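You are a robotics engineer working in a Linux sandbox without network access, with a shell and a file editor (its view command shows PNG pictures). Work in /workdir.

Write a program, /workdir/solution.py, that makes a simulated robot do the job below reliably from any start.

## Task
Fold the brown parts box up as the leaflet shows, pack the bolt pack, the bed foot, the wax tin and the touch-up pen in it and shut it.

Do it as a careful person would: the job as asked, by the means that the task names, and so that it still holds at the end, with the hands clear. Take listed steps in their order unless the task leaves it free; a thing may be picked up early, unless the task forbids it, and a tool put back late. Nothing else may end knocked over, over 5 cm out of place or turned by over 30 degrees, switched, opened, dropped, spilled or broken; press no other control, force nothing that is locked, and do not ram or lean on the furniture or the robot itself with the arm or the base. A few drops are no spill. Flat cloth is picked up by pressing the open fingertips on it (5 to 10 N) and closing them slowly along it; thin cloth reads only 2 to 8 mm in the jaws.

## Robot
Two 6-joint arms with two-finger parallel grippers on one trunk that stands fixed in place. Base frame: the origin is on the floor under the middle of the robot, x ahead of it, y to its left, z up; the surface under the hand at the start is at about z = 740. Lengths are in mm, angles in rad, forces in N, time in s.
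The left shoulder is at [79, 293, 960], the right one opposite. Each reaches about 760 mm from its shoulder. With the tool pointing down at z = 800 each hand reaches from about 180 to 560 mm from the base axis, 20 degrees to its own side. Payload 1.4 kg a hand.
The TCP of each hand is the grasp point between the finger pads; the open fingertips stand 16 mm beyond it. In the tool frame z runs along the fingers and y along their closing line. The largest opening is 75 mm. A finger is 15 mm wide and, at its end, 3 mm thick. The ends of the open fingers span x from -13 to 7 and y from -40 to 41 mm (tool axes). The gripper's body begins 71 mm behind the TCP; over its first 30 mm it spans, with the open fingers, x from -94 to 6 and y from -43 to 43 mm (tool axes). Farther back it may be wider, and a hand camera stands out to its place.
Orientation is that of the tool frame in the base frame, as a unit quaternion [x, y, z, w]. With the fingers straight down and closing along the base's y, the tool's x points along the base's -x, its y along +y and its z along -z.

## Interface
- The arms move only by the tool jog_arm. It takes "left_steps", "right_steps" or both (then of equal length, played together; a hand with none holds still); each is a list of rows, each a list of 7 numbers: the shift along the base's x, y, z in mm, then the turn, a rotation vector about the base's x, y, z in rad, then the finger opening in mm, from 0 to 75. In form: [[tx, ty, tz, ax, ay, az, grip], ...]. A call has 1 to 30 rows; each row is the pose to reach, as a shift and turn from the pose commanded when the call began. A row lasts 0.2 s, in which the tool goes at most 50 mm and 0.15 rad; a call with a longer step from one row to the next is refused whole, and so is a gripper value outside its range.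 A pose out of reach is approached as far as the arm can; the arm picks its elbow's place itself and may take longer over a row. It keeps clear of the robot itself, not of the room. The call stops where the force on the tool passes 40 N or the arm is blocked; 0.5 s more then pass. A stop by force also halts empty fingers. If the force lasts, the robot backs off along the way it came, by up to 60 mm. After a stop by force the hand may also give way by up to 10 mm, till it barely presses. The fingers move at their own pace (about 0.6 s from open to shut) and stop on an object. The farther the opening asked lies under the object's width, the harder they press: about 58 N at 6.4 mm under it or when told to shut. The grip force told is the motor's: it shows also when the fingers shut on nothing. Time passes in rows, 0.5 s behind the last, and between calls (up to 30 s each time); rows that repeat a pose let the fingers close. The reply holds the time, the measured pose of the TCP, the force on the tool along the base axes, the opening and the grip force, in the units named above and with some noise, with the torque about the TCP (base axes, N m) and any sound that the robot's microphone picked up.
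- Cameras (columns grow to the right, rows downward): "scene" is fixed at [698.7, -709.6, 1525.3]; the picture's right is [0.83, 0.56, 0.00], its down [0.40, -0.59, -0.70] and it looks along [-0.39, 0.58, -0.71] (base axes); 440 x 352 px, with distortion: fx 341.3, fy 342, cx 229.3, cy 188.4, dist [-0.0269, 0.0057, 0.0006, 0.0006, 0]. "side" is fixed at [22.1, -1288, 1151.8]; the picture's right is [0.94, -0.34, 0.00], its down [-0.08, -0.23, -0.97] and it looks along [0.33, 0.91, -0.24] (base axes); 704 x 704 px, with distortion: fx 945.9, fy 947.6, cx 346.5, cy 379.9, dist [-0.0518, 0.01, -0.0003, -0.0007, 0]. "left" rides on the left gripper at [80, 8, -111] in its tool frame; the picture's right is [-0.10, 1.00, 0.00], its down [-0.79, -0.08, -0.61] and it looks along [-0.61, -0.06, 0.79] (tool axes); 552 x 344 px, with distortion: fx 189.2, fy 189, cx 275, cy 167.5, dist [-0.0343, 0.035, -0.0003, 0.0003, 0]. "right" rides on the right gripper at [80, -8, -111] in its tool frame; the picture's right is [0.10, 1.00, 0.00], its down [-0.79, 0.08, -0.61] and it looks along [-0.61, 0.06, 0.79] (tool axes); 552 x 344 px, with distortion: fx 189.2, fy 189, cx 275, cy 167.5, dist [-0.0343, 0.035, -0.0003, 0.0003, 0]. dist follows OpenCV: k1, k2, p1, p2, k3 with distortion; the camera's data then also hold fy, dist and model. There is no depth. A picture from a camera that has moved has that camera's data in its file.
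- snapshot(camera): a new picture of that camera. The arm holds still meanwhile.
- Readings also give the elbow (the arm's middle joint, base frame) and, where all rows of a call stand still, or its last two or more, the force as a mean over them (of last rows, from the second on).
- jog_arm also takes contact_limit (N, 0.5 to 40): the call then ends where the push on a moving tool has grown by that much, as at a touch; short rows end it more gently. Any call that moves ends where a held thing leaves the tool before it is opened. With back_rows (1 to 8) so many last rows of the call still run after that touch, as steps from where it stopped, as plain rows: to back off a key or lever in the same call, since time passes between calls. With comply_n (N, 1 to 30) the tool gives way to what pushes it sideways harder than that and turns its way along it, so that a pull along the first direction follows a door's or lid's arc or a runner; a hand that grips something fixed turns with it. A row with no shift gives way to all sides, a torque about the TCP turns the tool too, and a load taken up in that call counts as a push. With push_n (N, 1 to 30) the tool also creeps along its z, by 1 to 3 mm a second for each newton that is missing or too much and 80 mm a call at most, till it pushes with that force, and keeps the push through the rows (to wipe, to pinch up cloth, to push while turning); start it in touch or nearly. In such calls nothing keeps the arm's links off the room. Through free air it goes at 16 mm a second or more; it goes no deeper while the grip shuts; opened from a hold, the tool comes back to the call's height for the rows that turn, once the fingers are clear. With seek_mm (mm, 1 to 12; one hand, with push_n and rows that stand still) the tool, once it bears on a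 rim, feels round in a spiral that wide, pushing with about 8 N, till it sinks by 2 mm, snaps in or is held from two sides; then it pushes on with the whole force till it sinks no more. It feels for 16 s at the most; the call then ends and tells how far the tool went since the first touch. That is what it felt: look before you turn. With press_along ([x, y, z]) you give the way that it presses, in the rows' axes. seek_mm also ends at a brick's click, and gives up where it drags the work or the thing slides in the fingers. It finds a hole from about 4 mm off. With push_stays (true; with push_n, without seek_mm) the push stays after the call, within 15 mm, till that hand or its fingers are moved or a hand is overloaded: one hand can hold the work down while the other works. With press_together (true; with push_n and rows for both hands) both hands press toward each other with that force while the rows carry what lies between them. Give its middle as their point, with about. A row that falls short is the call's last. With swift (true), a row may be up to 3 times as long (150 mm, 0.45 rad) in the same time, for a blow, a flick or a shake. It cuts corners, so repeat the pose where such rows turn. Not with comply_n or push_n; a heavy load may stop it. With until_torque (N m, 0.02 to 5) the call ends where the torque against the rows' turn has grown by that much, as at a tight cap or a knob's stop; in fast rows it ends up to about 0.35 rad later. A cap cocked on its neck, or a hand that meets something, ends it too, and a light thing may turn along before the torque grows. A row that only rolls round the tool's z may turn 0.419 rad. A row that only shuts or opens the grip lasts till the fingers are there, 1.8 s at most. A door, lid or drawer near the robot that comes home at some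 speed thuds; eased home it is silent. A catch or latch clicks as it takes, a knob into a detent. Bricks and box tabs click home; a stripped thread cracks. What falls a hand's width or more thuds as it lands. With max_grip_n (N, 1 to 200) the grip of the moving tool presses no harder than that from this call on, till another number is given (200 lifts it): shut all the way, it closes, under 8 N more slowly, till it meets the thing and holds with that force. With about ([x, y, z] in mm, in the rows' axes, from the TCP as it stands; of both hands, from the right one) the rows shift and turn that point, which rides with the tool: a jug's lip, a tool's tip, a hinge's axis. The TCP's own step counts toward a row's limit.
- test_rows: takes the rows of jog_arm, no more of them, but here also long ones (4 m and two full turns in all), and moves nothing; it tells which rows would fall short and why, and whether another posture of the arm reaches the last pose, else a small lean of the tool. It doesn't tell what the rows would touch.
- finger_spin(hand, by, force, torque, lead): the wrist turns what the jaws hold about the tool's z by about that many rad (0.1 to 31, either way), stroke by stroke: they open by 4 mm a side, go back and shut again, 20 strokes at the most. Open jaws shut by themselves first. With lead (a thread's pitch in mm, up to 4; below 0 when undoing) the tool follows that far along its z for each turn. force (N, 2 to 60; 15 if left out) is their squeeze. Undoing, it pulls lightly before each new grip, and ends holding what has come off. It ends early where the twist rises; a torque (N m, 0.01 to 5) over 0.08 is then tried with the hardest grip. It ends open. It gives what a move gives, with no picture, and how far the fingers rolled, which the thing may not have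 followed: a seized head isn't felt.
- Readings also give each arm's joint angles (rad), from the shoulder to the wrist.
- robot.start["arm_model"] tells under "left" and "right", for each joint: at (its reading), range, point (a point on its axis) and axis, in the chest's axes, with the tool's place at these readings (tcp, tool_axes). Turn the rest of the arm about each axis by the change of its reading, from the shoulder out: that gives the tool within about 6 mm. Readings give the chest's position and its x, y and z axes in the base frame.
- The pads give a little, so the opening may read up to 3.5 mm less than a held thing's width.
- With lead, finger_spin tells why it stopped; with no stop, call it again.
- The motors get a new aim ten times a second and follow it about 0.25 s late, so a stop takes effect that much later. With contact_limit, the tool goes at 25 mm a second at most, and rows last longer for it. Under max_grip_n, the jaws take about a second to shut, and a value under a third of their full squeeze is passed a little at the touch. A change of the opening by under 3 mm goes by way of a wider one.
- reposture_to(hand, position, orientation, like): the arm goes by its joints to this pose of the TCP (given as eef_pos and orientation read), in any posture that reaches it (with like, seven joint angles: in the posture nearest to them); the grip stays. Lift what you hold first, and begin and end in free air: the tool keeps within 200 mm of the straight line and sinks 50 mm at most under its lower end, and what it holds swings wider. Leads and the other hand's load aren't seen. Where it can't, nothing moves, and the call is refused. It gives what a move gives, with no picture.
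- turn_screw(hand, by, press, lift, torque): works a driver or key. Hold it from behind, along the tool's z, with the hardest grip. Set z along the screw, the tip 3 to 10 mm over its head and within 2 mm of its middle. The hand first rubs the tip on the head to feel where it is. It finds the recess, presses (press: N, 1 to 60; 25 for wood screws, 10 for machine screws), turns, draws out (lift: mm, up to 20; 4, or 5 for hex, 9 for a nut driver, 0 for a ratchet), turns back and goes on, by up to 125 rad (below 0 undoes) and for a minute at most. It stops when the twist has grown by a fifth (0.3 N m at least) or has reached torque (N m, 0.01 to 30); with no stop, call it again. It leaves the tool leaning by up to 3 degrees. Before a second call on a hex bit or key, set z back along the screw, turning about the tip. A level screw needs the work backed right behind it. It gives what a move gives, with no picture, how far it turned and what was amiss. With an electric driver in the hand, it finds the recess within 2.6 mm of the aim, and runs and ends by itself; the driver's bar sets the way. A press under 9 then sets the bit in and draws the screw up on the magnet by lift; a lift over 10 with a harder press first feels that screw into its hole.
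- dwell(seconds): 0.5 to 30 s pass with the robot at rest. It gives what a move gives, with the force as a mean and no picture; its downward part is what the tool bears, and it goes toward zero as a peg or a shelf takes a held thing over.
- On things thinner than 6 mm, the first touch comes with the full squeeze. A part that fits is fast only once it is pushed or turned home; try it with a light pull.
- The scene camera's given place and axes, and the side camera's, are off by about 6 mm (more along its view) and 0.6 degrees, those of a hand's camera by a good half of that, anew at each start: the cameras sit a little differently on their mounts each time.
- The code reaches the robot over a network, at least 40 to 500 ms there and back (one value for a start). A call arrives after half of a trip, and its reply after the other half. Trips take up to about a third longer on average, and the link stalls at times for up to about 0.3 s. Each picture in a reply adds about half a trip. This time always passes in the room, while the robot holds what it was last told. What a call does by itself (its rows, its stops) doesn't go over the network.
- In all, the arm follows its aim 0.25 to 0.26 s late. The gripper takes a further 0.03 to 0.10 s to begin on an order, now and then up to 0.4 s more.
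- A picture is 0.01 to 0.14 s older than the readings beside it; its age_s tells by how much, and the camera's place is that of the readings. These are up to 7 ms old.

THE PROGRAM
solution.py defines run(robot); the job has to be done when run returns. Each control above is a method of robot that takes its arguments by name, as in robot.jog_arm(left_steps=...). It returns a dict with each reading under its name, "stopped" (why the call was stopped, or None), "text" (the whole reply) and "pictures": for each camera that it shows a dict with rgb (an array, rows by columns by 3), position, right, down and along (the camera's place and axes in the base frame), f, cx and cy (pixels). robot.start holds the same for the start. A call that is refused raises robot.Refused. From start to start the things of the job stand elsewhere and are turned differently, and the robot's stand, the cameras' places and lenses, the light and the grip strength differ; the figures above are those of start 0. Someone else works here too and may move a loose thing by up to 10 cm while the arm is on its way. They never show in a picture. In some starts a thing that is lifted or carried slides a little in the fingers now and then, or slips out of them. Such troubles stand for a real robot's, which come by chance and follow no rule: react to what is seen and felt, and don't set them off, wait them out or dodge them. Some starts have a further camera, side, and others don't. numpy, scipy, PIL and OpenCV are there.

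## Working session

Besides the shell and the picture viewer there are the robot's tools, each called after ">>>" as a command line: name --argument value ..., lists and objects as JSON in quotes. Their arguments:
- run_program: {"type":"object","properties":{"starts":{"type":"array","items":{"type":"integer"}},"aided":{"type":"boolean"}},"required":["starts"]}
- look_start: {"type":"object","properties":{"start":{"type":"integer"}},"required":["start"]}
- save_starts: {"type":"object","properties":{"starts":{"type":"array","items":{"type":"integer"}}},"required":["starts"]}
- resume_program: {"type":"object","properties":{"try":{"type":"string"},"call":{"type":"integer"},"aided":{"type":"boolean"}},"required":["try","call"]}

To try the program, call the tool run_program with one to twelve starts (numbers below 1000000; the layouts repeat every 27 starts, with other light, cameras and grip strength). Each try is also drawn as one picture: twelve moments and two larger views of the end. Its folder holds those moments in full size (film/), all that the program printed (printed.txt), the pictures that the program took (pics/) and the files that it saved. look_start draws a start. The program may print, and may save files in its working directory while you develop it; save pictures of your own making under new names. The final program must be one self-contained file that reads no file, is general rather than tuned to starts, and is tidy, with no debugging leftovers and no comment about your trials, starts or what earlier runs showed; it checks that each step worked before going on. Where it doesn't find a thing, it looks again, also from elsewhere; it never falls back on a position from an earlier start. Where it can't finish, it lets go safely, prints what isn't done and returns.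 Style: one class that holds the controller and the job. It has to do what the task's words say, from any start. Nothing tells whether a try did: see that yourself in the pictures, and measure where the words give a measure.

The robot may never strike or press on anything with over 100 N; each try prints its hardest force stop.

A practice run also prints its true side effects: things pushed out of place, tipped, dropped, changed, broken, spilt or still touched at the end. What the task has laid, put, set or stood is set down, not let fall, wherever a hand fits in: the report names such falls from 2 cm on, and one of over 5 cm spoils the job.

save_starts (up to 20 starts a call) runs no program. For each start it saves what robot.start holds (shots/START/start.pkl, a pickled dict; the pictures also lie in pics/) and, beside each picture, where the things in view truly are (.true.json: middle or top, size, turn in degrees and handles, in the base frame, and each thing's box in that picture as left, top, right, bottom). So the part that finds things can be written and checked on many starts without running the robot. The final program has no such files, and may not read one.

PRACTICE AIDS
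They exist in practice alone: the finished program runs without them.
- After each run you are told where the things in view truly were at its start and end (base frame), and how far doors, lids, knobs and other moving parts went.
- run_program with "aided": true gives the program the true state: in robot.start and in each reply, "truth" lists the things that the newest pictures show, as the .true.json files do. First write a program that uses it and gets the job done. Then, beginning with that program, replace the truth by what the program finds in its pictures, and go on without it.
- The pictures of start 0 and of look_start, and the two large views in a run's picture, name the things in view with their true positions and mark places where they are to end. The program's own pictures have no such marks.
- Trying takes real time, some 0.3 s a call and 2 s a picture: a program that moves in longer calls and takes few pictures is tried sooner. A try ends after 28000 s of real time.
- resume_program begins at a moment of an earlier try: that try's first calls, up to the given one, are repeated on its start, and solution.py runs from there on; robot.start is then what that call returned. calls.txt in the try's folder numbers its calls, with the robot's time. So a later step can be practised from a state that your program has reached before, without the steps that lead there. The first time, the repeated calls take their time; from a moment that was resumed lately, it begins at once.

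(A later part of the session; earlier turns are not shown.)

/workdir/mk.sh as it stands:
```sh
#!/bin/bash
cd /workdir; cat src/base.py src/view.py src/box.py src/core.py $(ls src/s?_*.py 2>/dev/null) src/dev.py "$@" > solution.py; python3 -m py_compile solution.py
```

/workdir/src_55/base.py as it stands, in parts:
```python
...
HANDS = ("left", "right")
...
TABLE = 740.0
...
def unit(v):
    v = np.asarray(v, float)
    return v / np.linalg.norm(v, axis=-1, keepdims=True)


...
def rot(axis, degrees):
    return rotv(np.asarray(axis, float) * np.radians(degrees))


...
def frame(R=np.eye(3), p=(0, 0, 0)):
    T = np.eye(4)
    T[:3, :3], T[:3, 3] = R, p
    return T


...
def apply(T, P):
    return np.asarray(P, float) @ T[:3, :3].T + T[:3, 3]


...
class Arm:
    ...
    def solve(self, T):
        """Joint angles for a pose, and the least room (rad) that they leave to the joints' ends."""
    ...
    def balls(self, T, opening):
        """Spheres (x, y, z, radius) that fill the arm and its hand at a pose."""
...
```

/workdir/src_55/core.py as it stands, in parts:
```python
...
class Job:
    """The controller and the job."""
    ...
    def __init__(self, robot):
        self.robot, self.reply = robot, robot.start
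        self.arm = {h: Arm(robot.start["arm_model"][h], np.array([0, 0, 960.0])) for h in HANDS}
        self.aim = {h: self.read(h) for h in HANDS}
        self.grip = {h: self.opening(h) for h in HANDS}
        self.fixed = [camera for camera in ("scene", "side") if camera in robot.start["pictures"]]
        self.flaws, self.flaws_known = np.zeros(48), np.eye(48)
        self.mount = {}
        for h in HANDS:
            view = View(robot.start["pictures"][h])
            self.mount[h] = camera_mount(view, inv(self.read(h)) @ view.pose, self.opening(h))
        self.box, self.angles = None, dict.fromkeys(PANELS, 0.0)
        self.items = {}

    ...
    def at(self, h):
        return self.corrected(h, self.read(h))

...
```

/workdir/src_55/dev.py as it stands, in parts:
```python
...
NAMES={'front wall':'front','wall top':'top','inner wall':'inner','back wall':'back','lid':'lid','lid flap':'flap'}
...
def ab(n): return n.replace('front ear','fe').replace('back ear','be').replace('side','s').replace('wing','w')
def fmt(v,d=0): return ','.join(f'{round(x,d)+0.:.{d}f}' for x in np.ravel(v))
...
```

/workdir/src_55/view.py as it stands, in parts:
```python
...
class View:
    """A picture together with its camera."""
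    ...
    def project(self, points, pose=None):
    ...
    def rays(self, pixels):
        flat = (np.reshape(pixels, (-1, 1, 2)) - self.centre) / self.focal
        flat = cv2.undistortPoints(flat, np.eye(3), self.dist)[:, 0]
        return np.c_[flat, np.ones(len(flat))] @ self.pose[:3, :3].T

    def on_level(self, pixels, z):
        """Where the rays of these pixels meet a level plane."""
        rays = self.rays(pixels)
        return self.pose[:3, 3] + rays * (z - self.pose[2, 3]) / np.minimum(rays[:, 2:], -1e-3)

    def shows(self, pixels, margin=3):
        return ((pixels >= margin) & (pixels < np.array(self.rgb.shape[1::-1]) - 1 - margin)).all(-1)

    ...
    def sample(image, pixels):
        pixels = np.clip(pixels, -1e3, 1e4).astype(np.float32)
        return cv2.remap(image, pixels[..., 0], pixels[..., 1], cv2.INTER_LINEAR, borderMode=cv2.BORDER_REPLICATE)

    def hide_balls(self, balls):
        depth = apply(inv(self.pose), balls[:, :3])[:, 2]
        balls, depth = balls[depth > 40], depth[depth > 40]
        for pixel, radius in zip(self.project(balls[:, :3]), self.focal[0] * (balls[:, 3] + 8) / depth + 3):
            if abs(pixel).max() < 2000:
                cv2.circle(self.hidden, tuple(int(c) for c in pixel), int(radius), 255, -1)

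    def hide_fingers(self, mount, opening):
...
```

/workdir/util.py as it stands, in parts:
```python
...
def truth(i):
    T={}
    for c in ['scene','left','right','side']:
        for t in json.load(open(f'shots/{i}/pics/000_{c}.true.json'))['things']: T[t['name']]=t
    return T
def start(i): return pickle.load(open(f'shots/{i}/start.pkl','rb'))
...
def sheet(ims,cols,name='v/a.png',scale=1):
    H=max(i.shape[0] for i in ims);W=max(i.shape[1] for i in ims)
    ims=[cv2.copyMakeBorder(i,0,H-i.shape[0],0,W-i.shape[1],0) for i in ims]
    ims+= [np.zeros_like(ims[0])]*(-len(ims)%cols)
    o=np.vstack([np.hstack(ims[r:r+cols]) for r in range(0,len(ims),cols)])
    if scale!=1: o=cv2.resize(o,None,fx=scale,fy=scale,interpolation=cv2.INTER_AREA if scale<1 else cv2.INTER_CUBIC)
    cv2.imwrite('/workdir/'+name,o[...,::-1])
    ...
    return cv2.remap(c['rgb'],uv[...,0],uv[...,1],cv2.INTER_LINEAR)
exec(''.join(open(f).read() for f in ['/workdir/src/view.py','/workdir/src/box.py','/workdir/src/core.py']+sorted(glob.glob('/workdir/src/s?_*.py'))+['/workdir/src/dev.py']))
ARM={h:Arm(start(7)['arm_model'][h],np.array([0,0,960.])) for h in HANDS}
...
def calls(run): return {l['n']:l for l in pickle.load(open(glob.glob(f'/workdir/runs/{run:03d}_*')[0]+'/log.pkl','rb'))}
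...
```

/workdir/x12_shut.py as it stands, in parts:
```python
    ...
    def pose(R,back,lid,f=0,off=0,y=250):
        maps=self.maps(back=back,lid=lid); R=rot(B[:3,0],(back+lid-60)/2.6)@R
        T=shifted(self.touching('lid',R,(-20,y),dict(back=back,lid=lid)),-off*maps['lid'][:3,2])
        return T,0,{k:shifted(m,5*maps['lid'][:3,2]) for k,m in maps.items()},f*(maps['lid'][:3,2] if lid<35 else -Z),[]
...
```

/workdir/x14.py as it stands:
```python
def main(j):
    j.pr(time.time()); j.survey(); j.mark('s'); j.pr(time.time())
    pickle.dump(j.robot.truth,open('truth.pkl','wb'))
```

View /workdir/v/a.png

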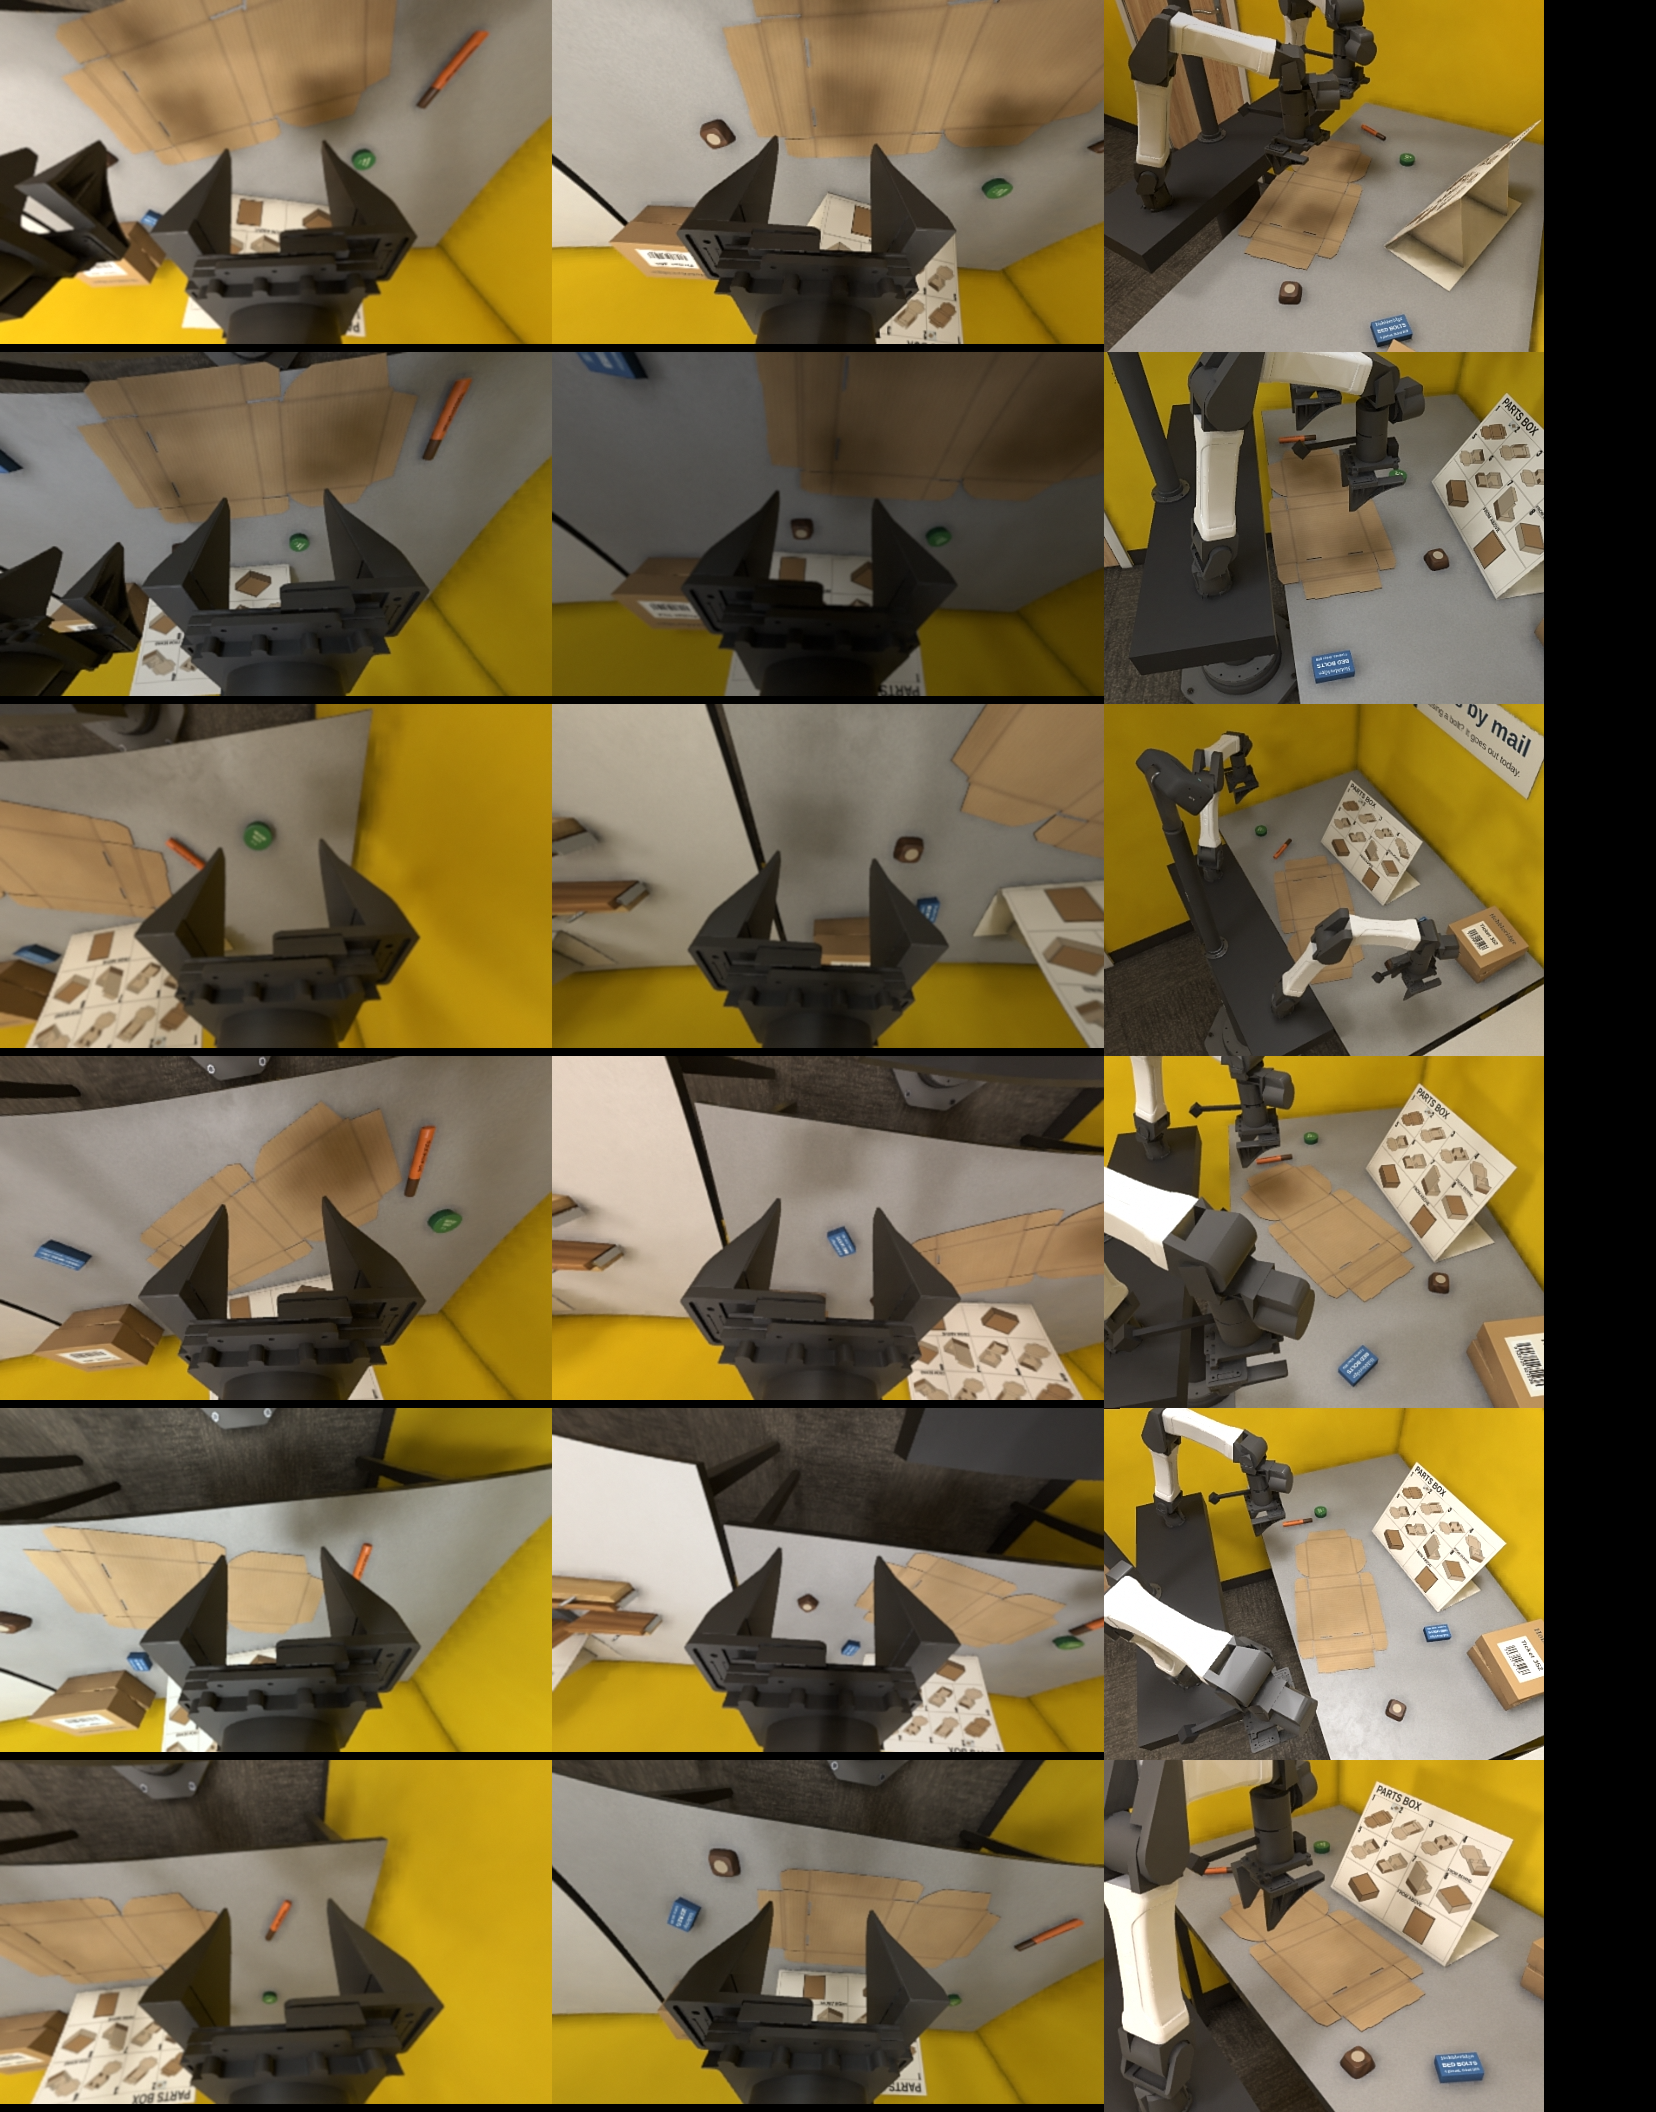

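```bash
cd /workdir && sed -i 's/self.grip = {h: self.opening(h) for h in HANDS}/self.grip = dict.fromkeys(HANDS, 75.0)/' src/core.py && cat > t13.py <<'E'
from util import *
for i in range(27):
    s=start(i); print(i,*[fmt(s[h+'_eef_pos']) for h in HANDS],'side' in s['pictures'],end=' ; ')
C=calls(55); last={}
print()
for n,l in C.items():
    if 328<n<410:
        a={ab(NAMES[t['name'][16:]]):t['now'] for t in l['r'].get('truth') or [] if t['name'][16:] in NAMES}
        o=' '.join(f'{k}={v:.0f}' for k,v in a.items() if abs(v-last.get(k,0))>0.8); last.update(a)
        if o: print(n,l['name'],o)
E
python3 t13.py; ./mk.sh x14.py
```

```text
0 355,173,952 353,-177,952 True ; 1 313,114,952 268,-453,986 True ; 2 324,85,951 345,-193,951 True ; 3 296,156,997 323,-86,953 True ; 4 281,436,979 283,-178,1002 True ; 5 338,512,952 360,-160,951 True ; 6 303,142,1020 352,-178,953 True ; 7 321,88,952 221,-502,998 True ; 8 358,164,952 260,-82,1010 True ; 9 308,128,1005 316,-107,952 True ; 10 322,85,952 225,-503,984 True ; 11 304,137,1018 345,-502,951 True ; 12 290,420,992 290,-166,1011 True ; 13 270,46,983 288,-169,1024 True ; 14 353,178,952 302,-144,980 True ; 15 266,61,951 358,-285,952 True ; 16 272,29,952 343,-318,951 True ; 17 269,51,997 343,-194,951 True ; 18 313,117,983 292,-564,952 True ; 19 272,4,978 194,-524,1010 True ; 20 352,181,952 323,-85,952 True ; 21 260,88,1020 347,-188,951 True ; 22 310,124,952 296,-156,1016 True ; 23 265,457,1004 300,-144,1000 True ; 24 300,148,972 329,-527,951 True ; 25 291,417,950 299,-257,1009 True ; 26 264,583,953 375,-450,950 True ; 
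329 snapshot fe-=-1 inner=18 fe+=-12 s-=80 w+=89 w-=1
330 jog_arm be-=-1
331 jog_arm be+=-13
336 jog_arm s+=87
346 jog_arm fe+=126 s+=84
347 dwell fe+=130 s+=83
349 jog_arm fe+=80 s+=82
350 jog_arm fe+=77
360 jog_arm fe-=138 s-=88
363 jog_arm fe-=82
364 jog_arm s-=82
383 jog_arm be+=136 s+=88
386 jog_arm be+=82 s+=89
387 jog_arm s+=88
398 jog_arm be-=4
400 jog_arm be-=139 s-=84
403 jog_arm be-=83 s-=86
404 jog_arm s-=82
```

```bash
cd /workdir && cat > t12.py <<'E'
from util import *
ims=[]
for i in (23,1):
    s=start(i)['pictures']; ims+=[cv2.resize(s['scene']['rgb'],None,fx=2,fy=2,interpolation=cv2.INTER_CUBIC),s['side']['rgb']]
sheet(ims,2)
E
python3 t12.py
```

```text
(no output)
```

View /workdir/v/a.png

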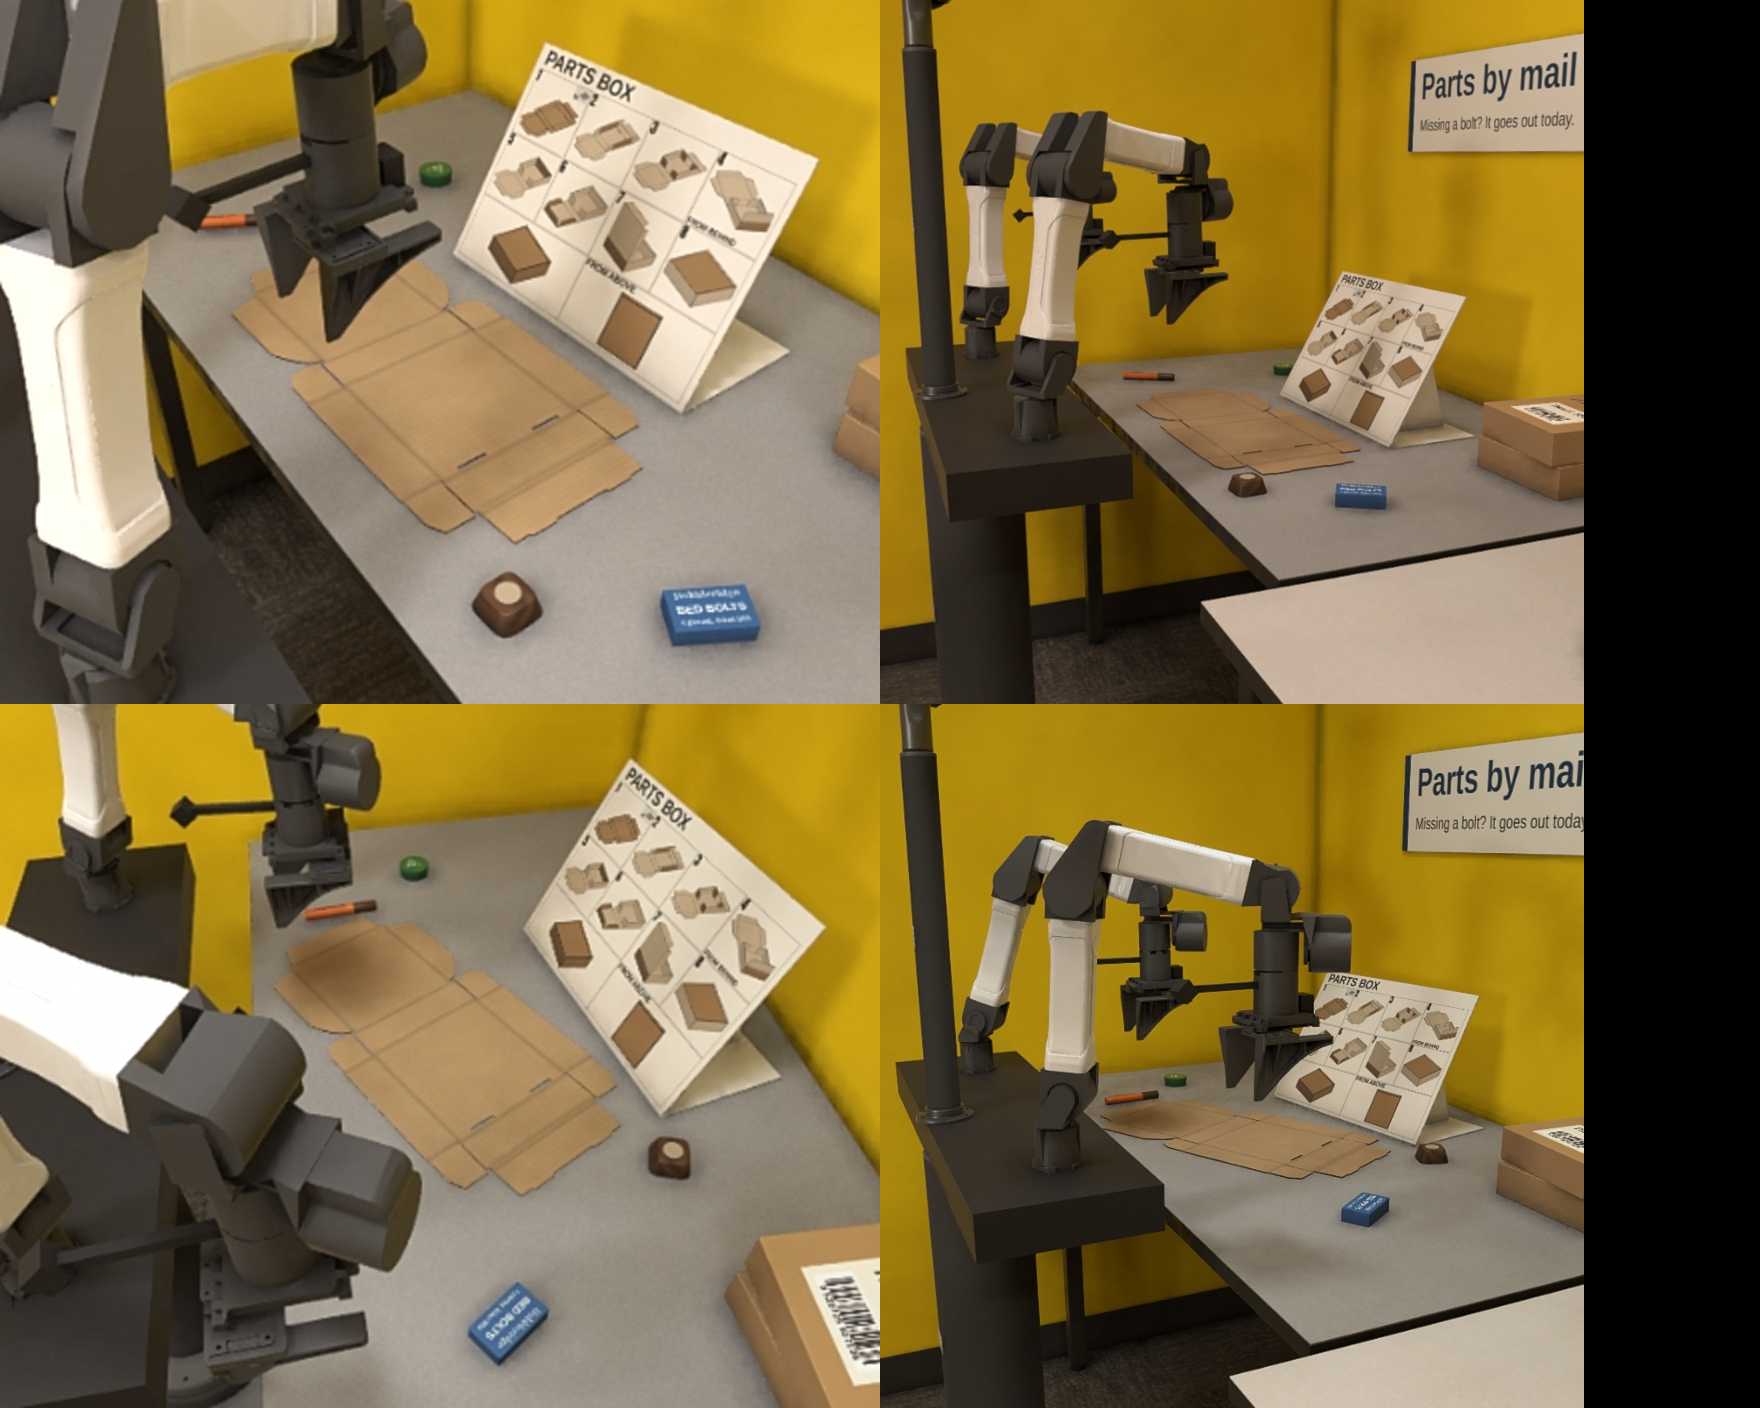

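```bash
cd /workdir && cat > t12.py <<'E'
from util import *
def tri(V,px):
    A=0;b=0
    for v,p in zip(V,px):
        d=unit(v.rays(np.array(p,float))[0]); M=np.eye(3)-np.outer(d,d); A=A+M; b=b+M@v.pose[:3,3]
    return np.linalg.solve(A,b)
ims=[]
for i,y0,sc,si,extra in ((23,0,[(454,254),(683,413),(818,159),(545,42)],[(1281,394),(1391,446),(1466,296),(1341,270)],[(1279,585),(1068,365),(1478,468),(1558,500)]),(1,704,[(524,931),(662,1115),(825,929),(631,758)],[(1274,1103),(1421,1143),(1479,995),(1328,972)],[(1310,1350),(1497,1192)])):
    s=start(i)['pictures']; V=[View(s['scene']),View(s['side'])]
    P=np.array([tri(V,[((a[0]-.5)/2,(a[1]-y0-.5)/2),(b[0]-880,b[1]-y0)]) for a,b in zip(sc,si)])
    u=P[1]-P[0]+P[2]-P[3]; w=P[3]-P[0]+P[2]-P[1]
    print(P,np.linalg.norm(u)/2,np.linalg.norm(w)/2,np.degrees(np.arccos(unit(w)[2])))
    print(V[1].on_level(np.array(extra,float)-(880,y0),740))
    print(V[0].on_level((np.array([(470,90)] if i==23 else [(590,808),(880,1170)],float)-(0,y0))/2,740))
    M=cv2.getPerspectiveTransform(np.float32([(0,600),(760,600),(760,0),(0,0)]),np.float32([((a[0]-.5)/2,(a[1]-y0-.5)/2) for a in sc]))
    ims.append(cv2.warpPerspective(s['scene']['rgb'],M,(760,600),flags=cv2.WARP_INVERSE_MAP|cv2.INTER_CUBIC))
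sheet(ims,2,scale=.5)
E
python3 t12.py
```

```text
[[ 655.76  162.94  767.4 ]
 [ 685.38 -233.25  758.65]
 [ 838.77 -217.73 1011.18]
 [ 797.2   170.66 1021.3 ]] 394.0162768974933 293.22363532431905 30.2846659921948
[[ 294.28 -630.94  740.  ]
 [ 340.72  770.86  740.  ]
 [ 805.09 -337.84  740.  ]
 [ 823.33 -517.88  740.  ]]
[[1013.77  650.88  740.  ]]
[[ 679.06  280.17  724.42]
 [ 759.67 -148.59  744.25]
 [ 907.18 -112.36  999.33]
 [ 824.64  304.16  999.47]] 430.5501340362493 304.3747153342644 29.44035036656413
[[ 232.77 -694.4   740.  ]
 [ 737.74 -405.31  740.  ]]
[[ 886.09  645.43  740.  ]
 [ 988.9  -267.76  740.  ]]
```

View /workdir/v/a.png

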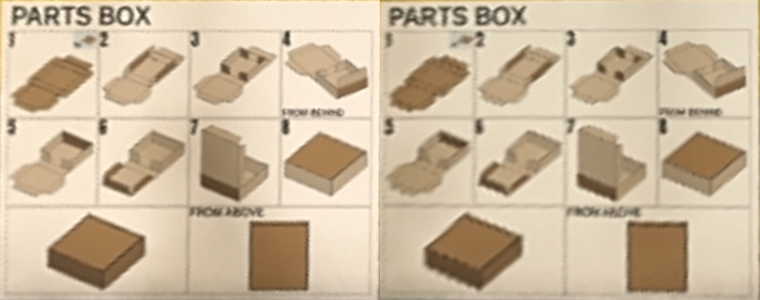

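```bash
cd /workdir && cat > src/things.py <<'E'


def table_grid(cell, height=0):
    """A grid of points over all of the table that could be in reach."""
    return np.stack(np.meshgrid(np.arange(0, 950, cell), np.arange(-850, 850, cell), [TABLE + height],
                                indexing="ij"), -1)[:, :, 0]


def seen_at(view, image, points):
    """The values of an image of a view at points of the room, and which of these are in sight."""
    pixels = view.project(points)
    return view.sample(image, pixels), view.shows(pixels) & (view.sample(view.hidden, pixels) == 0)


def find_leaflet(views):
    """The pose of the leaflet's face: x along its foot, y up the sheet, z towards the reader."""
    drawings = [(-151, 214), (-55, 217), (50, 223), (155, 226), (-151, 140), (-50, 134), (42, 131), (151, 140),
                (-120, 50), (-90, 50), (99, 60), (99, 30)]
    paper = [(-185, 45), (-20, 45), (30, 45), (175, 45), (20, 280), (150, 280), (-110, 185), (-5, 185),
             (85, 185), (-115, 105), (-10, 105), (190, 95)]
    pattern = np.r_[-np.ones(len(drawings)), np.ones(len(paper))]
    points = np.c_[drawings + paper, 0 * pattern]
    feet = table_grid(12)[37:, 35:-25].reshape(-1, 3)
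    best = (-np.inf, None)
    for yaw in range(-40, 41, 5):
        R, score = rot(Z, yaw - 90) @ rot(X, 60), 0
        for view in views:
            blue, seen = seen_at(view, view.log[..., 2], feet[:, None] + points @ R.T)
            seen &= (unit(view.pose[:3, 3] - feet) @ R[:, 2] > 0.2)[:, None]
            a, b = (seen * (v - ((seen * v).sum(1) / (seen.sum(1) + 1e-6))[:, None]) for v in (blue, pattern))
            match = (a * b).sum(1) / np.sqrt(((a * a).sum(1) + 0.3) * ((b * b).sum(1) + 3))
            score = score + seen.sum(1) * (np.maximum(match, 0) ** 3 - 0.1)
        if score.max() > best[0]:
            best = score.max(), frame(R, feet[score.argmax()])
    return best[1]
E
sed -i 's#src/box.py src/core.py#src/box.py src/things.py src/core.py#' mk.sh; sed -i "s#'/workdir/src/box.py',#'/workdir/src/box.py','/workdir/src/things.py',#" util.py
cat > t12.py <<'E'
from util import *
ims=[]
for i in range(27):
    s=start(i); j=Job(type('R',(),{'start':s})); V=[]
    for c in ('scene','left','right'):
        v=View(s['pictures'][c])
        for h in HANDS: v.hide_fingers(j.mount[h],75) if h==c else v.hide_balls(j.arm[h].balls(j.at(h),75))
        V.append(v)
    t=time.time(); L=find_leaflet(V); t=time.time()-t
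    g=table_grid(5); A=[seen_at(v,v.rgb,g) for v in V]; im=np.zeros(g.shape)
    for a,m in A[::-1]: im[m]=a[m]
    im=im.astype(np.uint8)
    p=apply(L,[(-210,0,0),(210,0,0)]); cv2.line(im,*[(int((q[1]+850)/5),int(q[0]/5)) for q in p],(255,0,0),1)
    for y in (-600,600): im[:,(y+850)//5]=(0,0,255)
    ims.append(cv2.putText(im[::-1,::-1].copy(),str(i),(3,15),0,.5,(255,255,255),2)); print(i,fmt(p[:,:2]),f'{t:.1f}',end='; ')
sheet(ims,5)
E
python3 t12.py
```

```text
0 594,295,630,-123 0.4; 1 666,265,774,-141 0.4; 2 678,73,786,-333 0.4; 3 762,211,726,-207 0.4; 4 762,235,726,-183 0.5; 5 708,221,780,-193 0.4; 6 816,391,672,-3 0.4; 7 756,137,828,-277 0.5; 8 798,247,762,-171 0.4; 9 654,307,618,-111 0.3; 10 792,-4,792,-424 0.4; 11 744,212,744,-208 0.4; 12 576,161,648,-253 0.4; 13 702,109,810,-297 0.3; 14 786,157,678,-249 0.4; 15 636,224,636,-196 0.5; 16 660,68,660,-352 0.4; 17 660,80,660,-340 0.4; 18 732,233,660,-181 0.4; 19 720,5,792,-409 0.4; 20 714,259,678,-159 0.5; 21 624,128,624,-292 0.3; 22 690,175,726,-243 0.3; 23 702,211,666,-207 0.4; 24 714,247,750,-171 0.3; 25 720,257,792,-157 0.3; 26 558,379,594,-39 0.4; 
```

View /workdir/v/a.png

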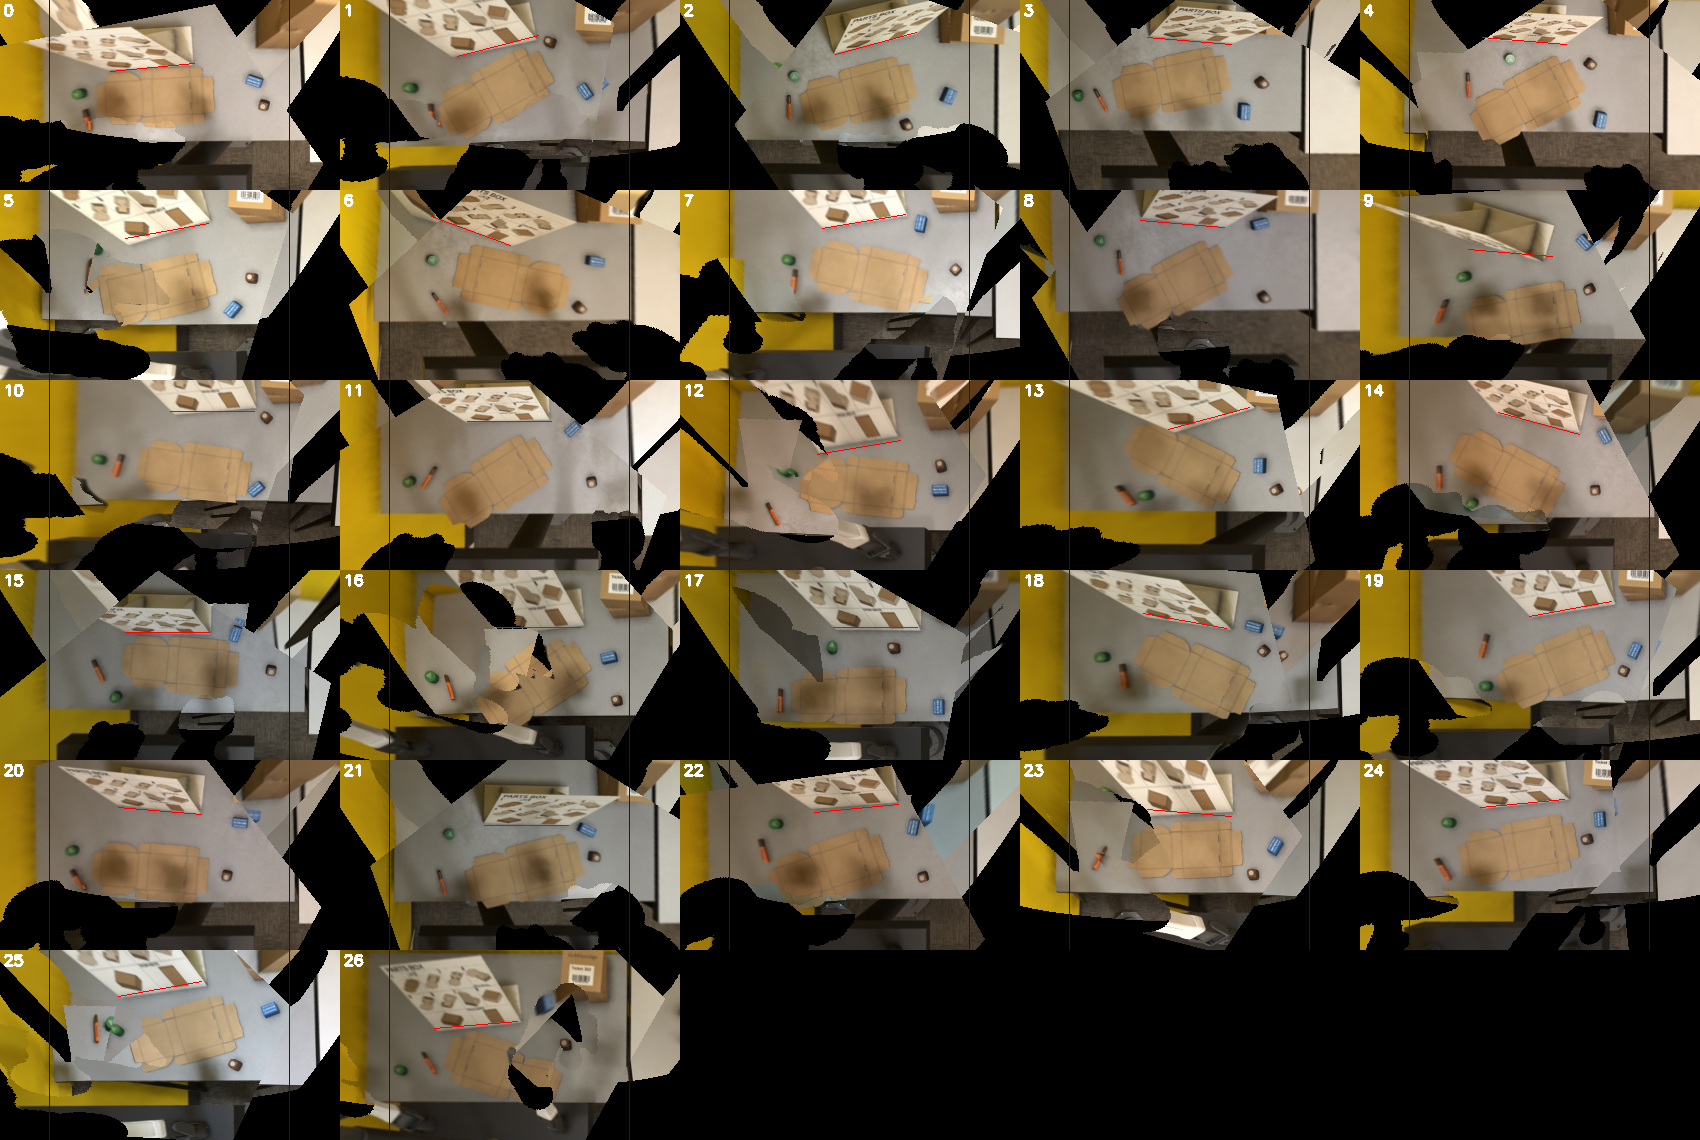

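```bash
cd /workdir && df -h . | tail -1; du -sh runs; ls runs/055_start0/pics | head -4; cat > t12.py <<'E'
from util import *
ims=[]
best={}
for i in range(27):
    s=start(i); T=truth(i)
    for c in ('left','right','side'):
        v=View(s['pictures'][c])
        for n in ('bolt pack','bed foot','wax tin','touch-up pen'):
            p=np.array(T[n]['centre']); u=v.project(p); k=v.focal[0]/np.linalg.norm(p-v.pose[:3,3])
            if v.shows(u,30) and (c=='side' or u[1]<150): best.setdefault((n,c=='side'),[]).append((k,i,c,u))
for (n,sd),L in sorted(best.items()):
    L.sort(key=lambda a:-a[0])
    for k,i,c,u in L[:3 if sd else 5]:
        z=200/k/(170 if 'pen' in n else 120); ims.append(cv2.warpAffine(start(i)['pictures'][c]['rgb'],np.array([[z,0,100-z*u[0]],[0,z,100-z*u[1]]]),(200,200),flags=cv2.INTER_CUBIC))
sheet(ims,8)
E
python3 t12.py
```

```text
/dev/vda        252G  2.2G   79G   3% /
610M	runs
356_right.json
356_right.png
359_right.json
359_right.png
```

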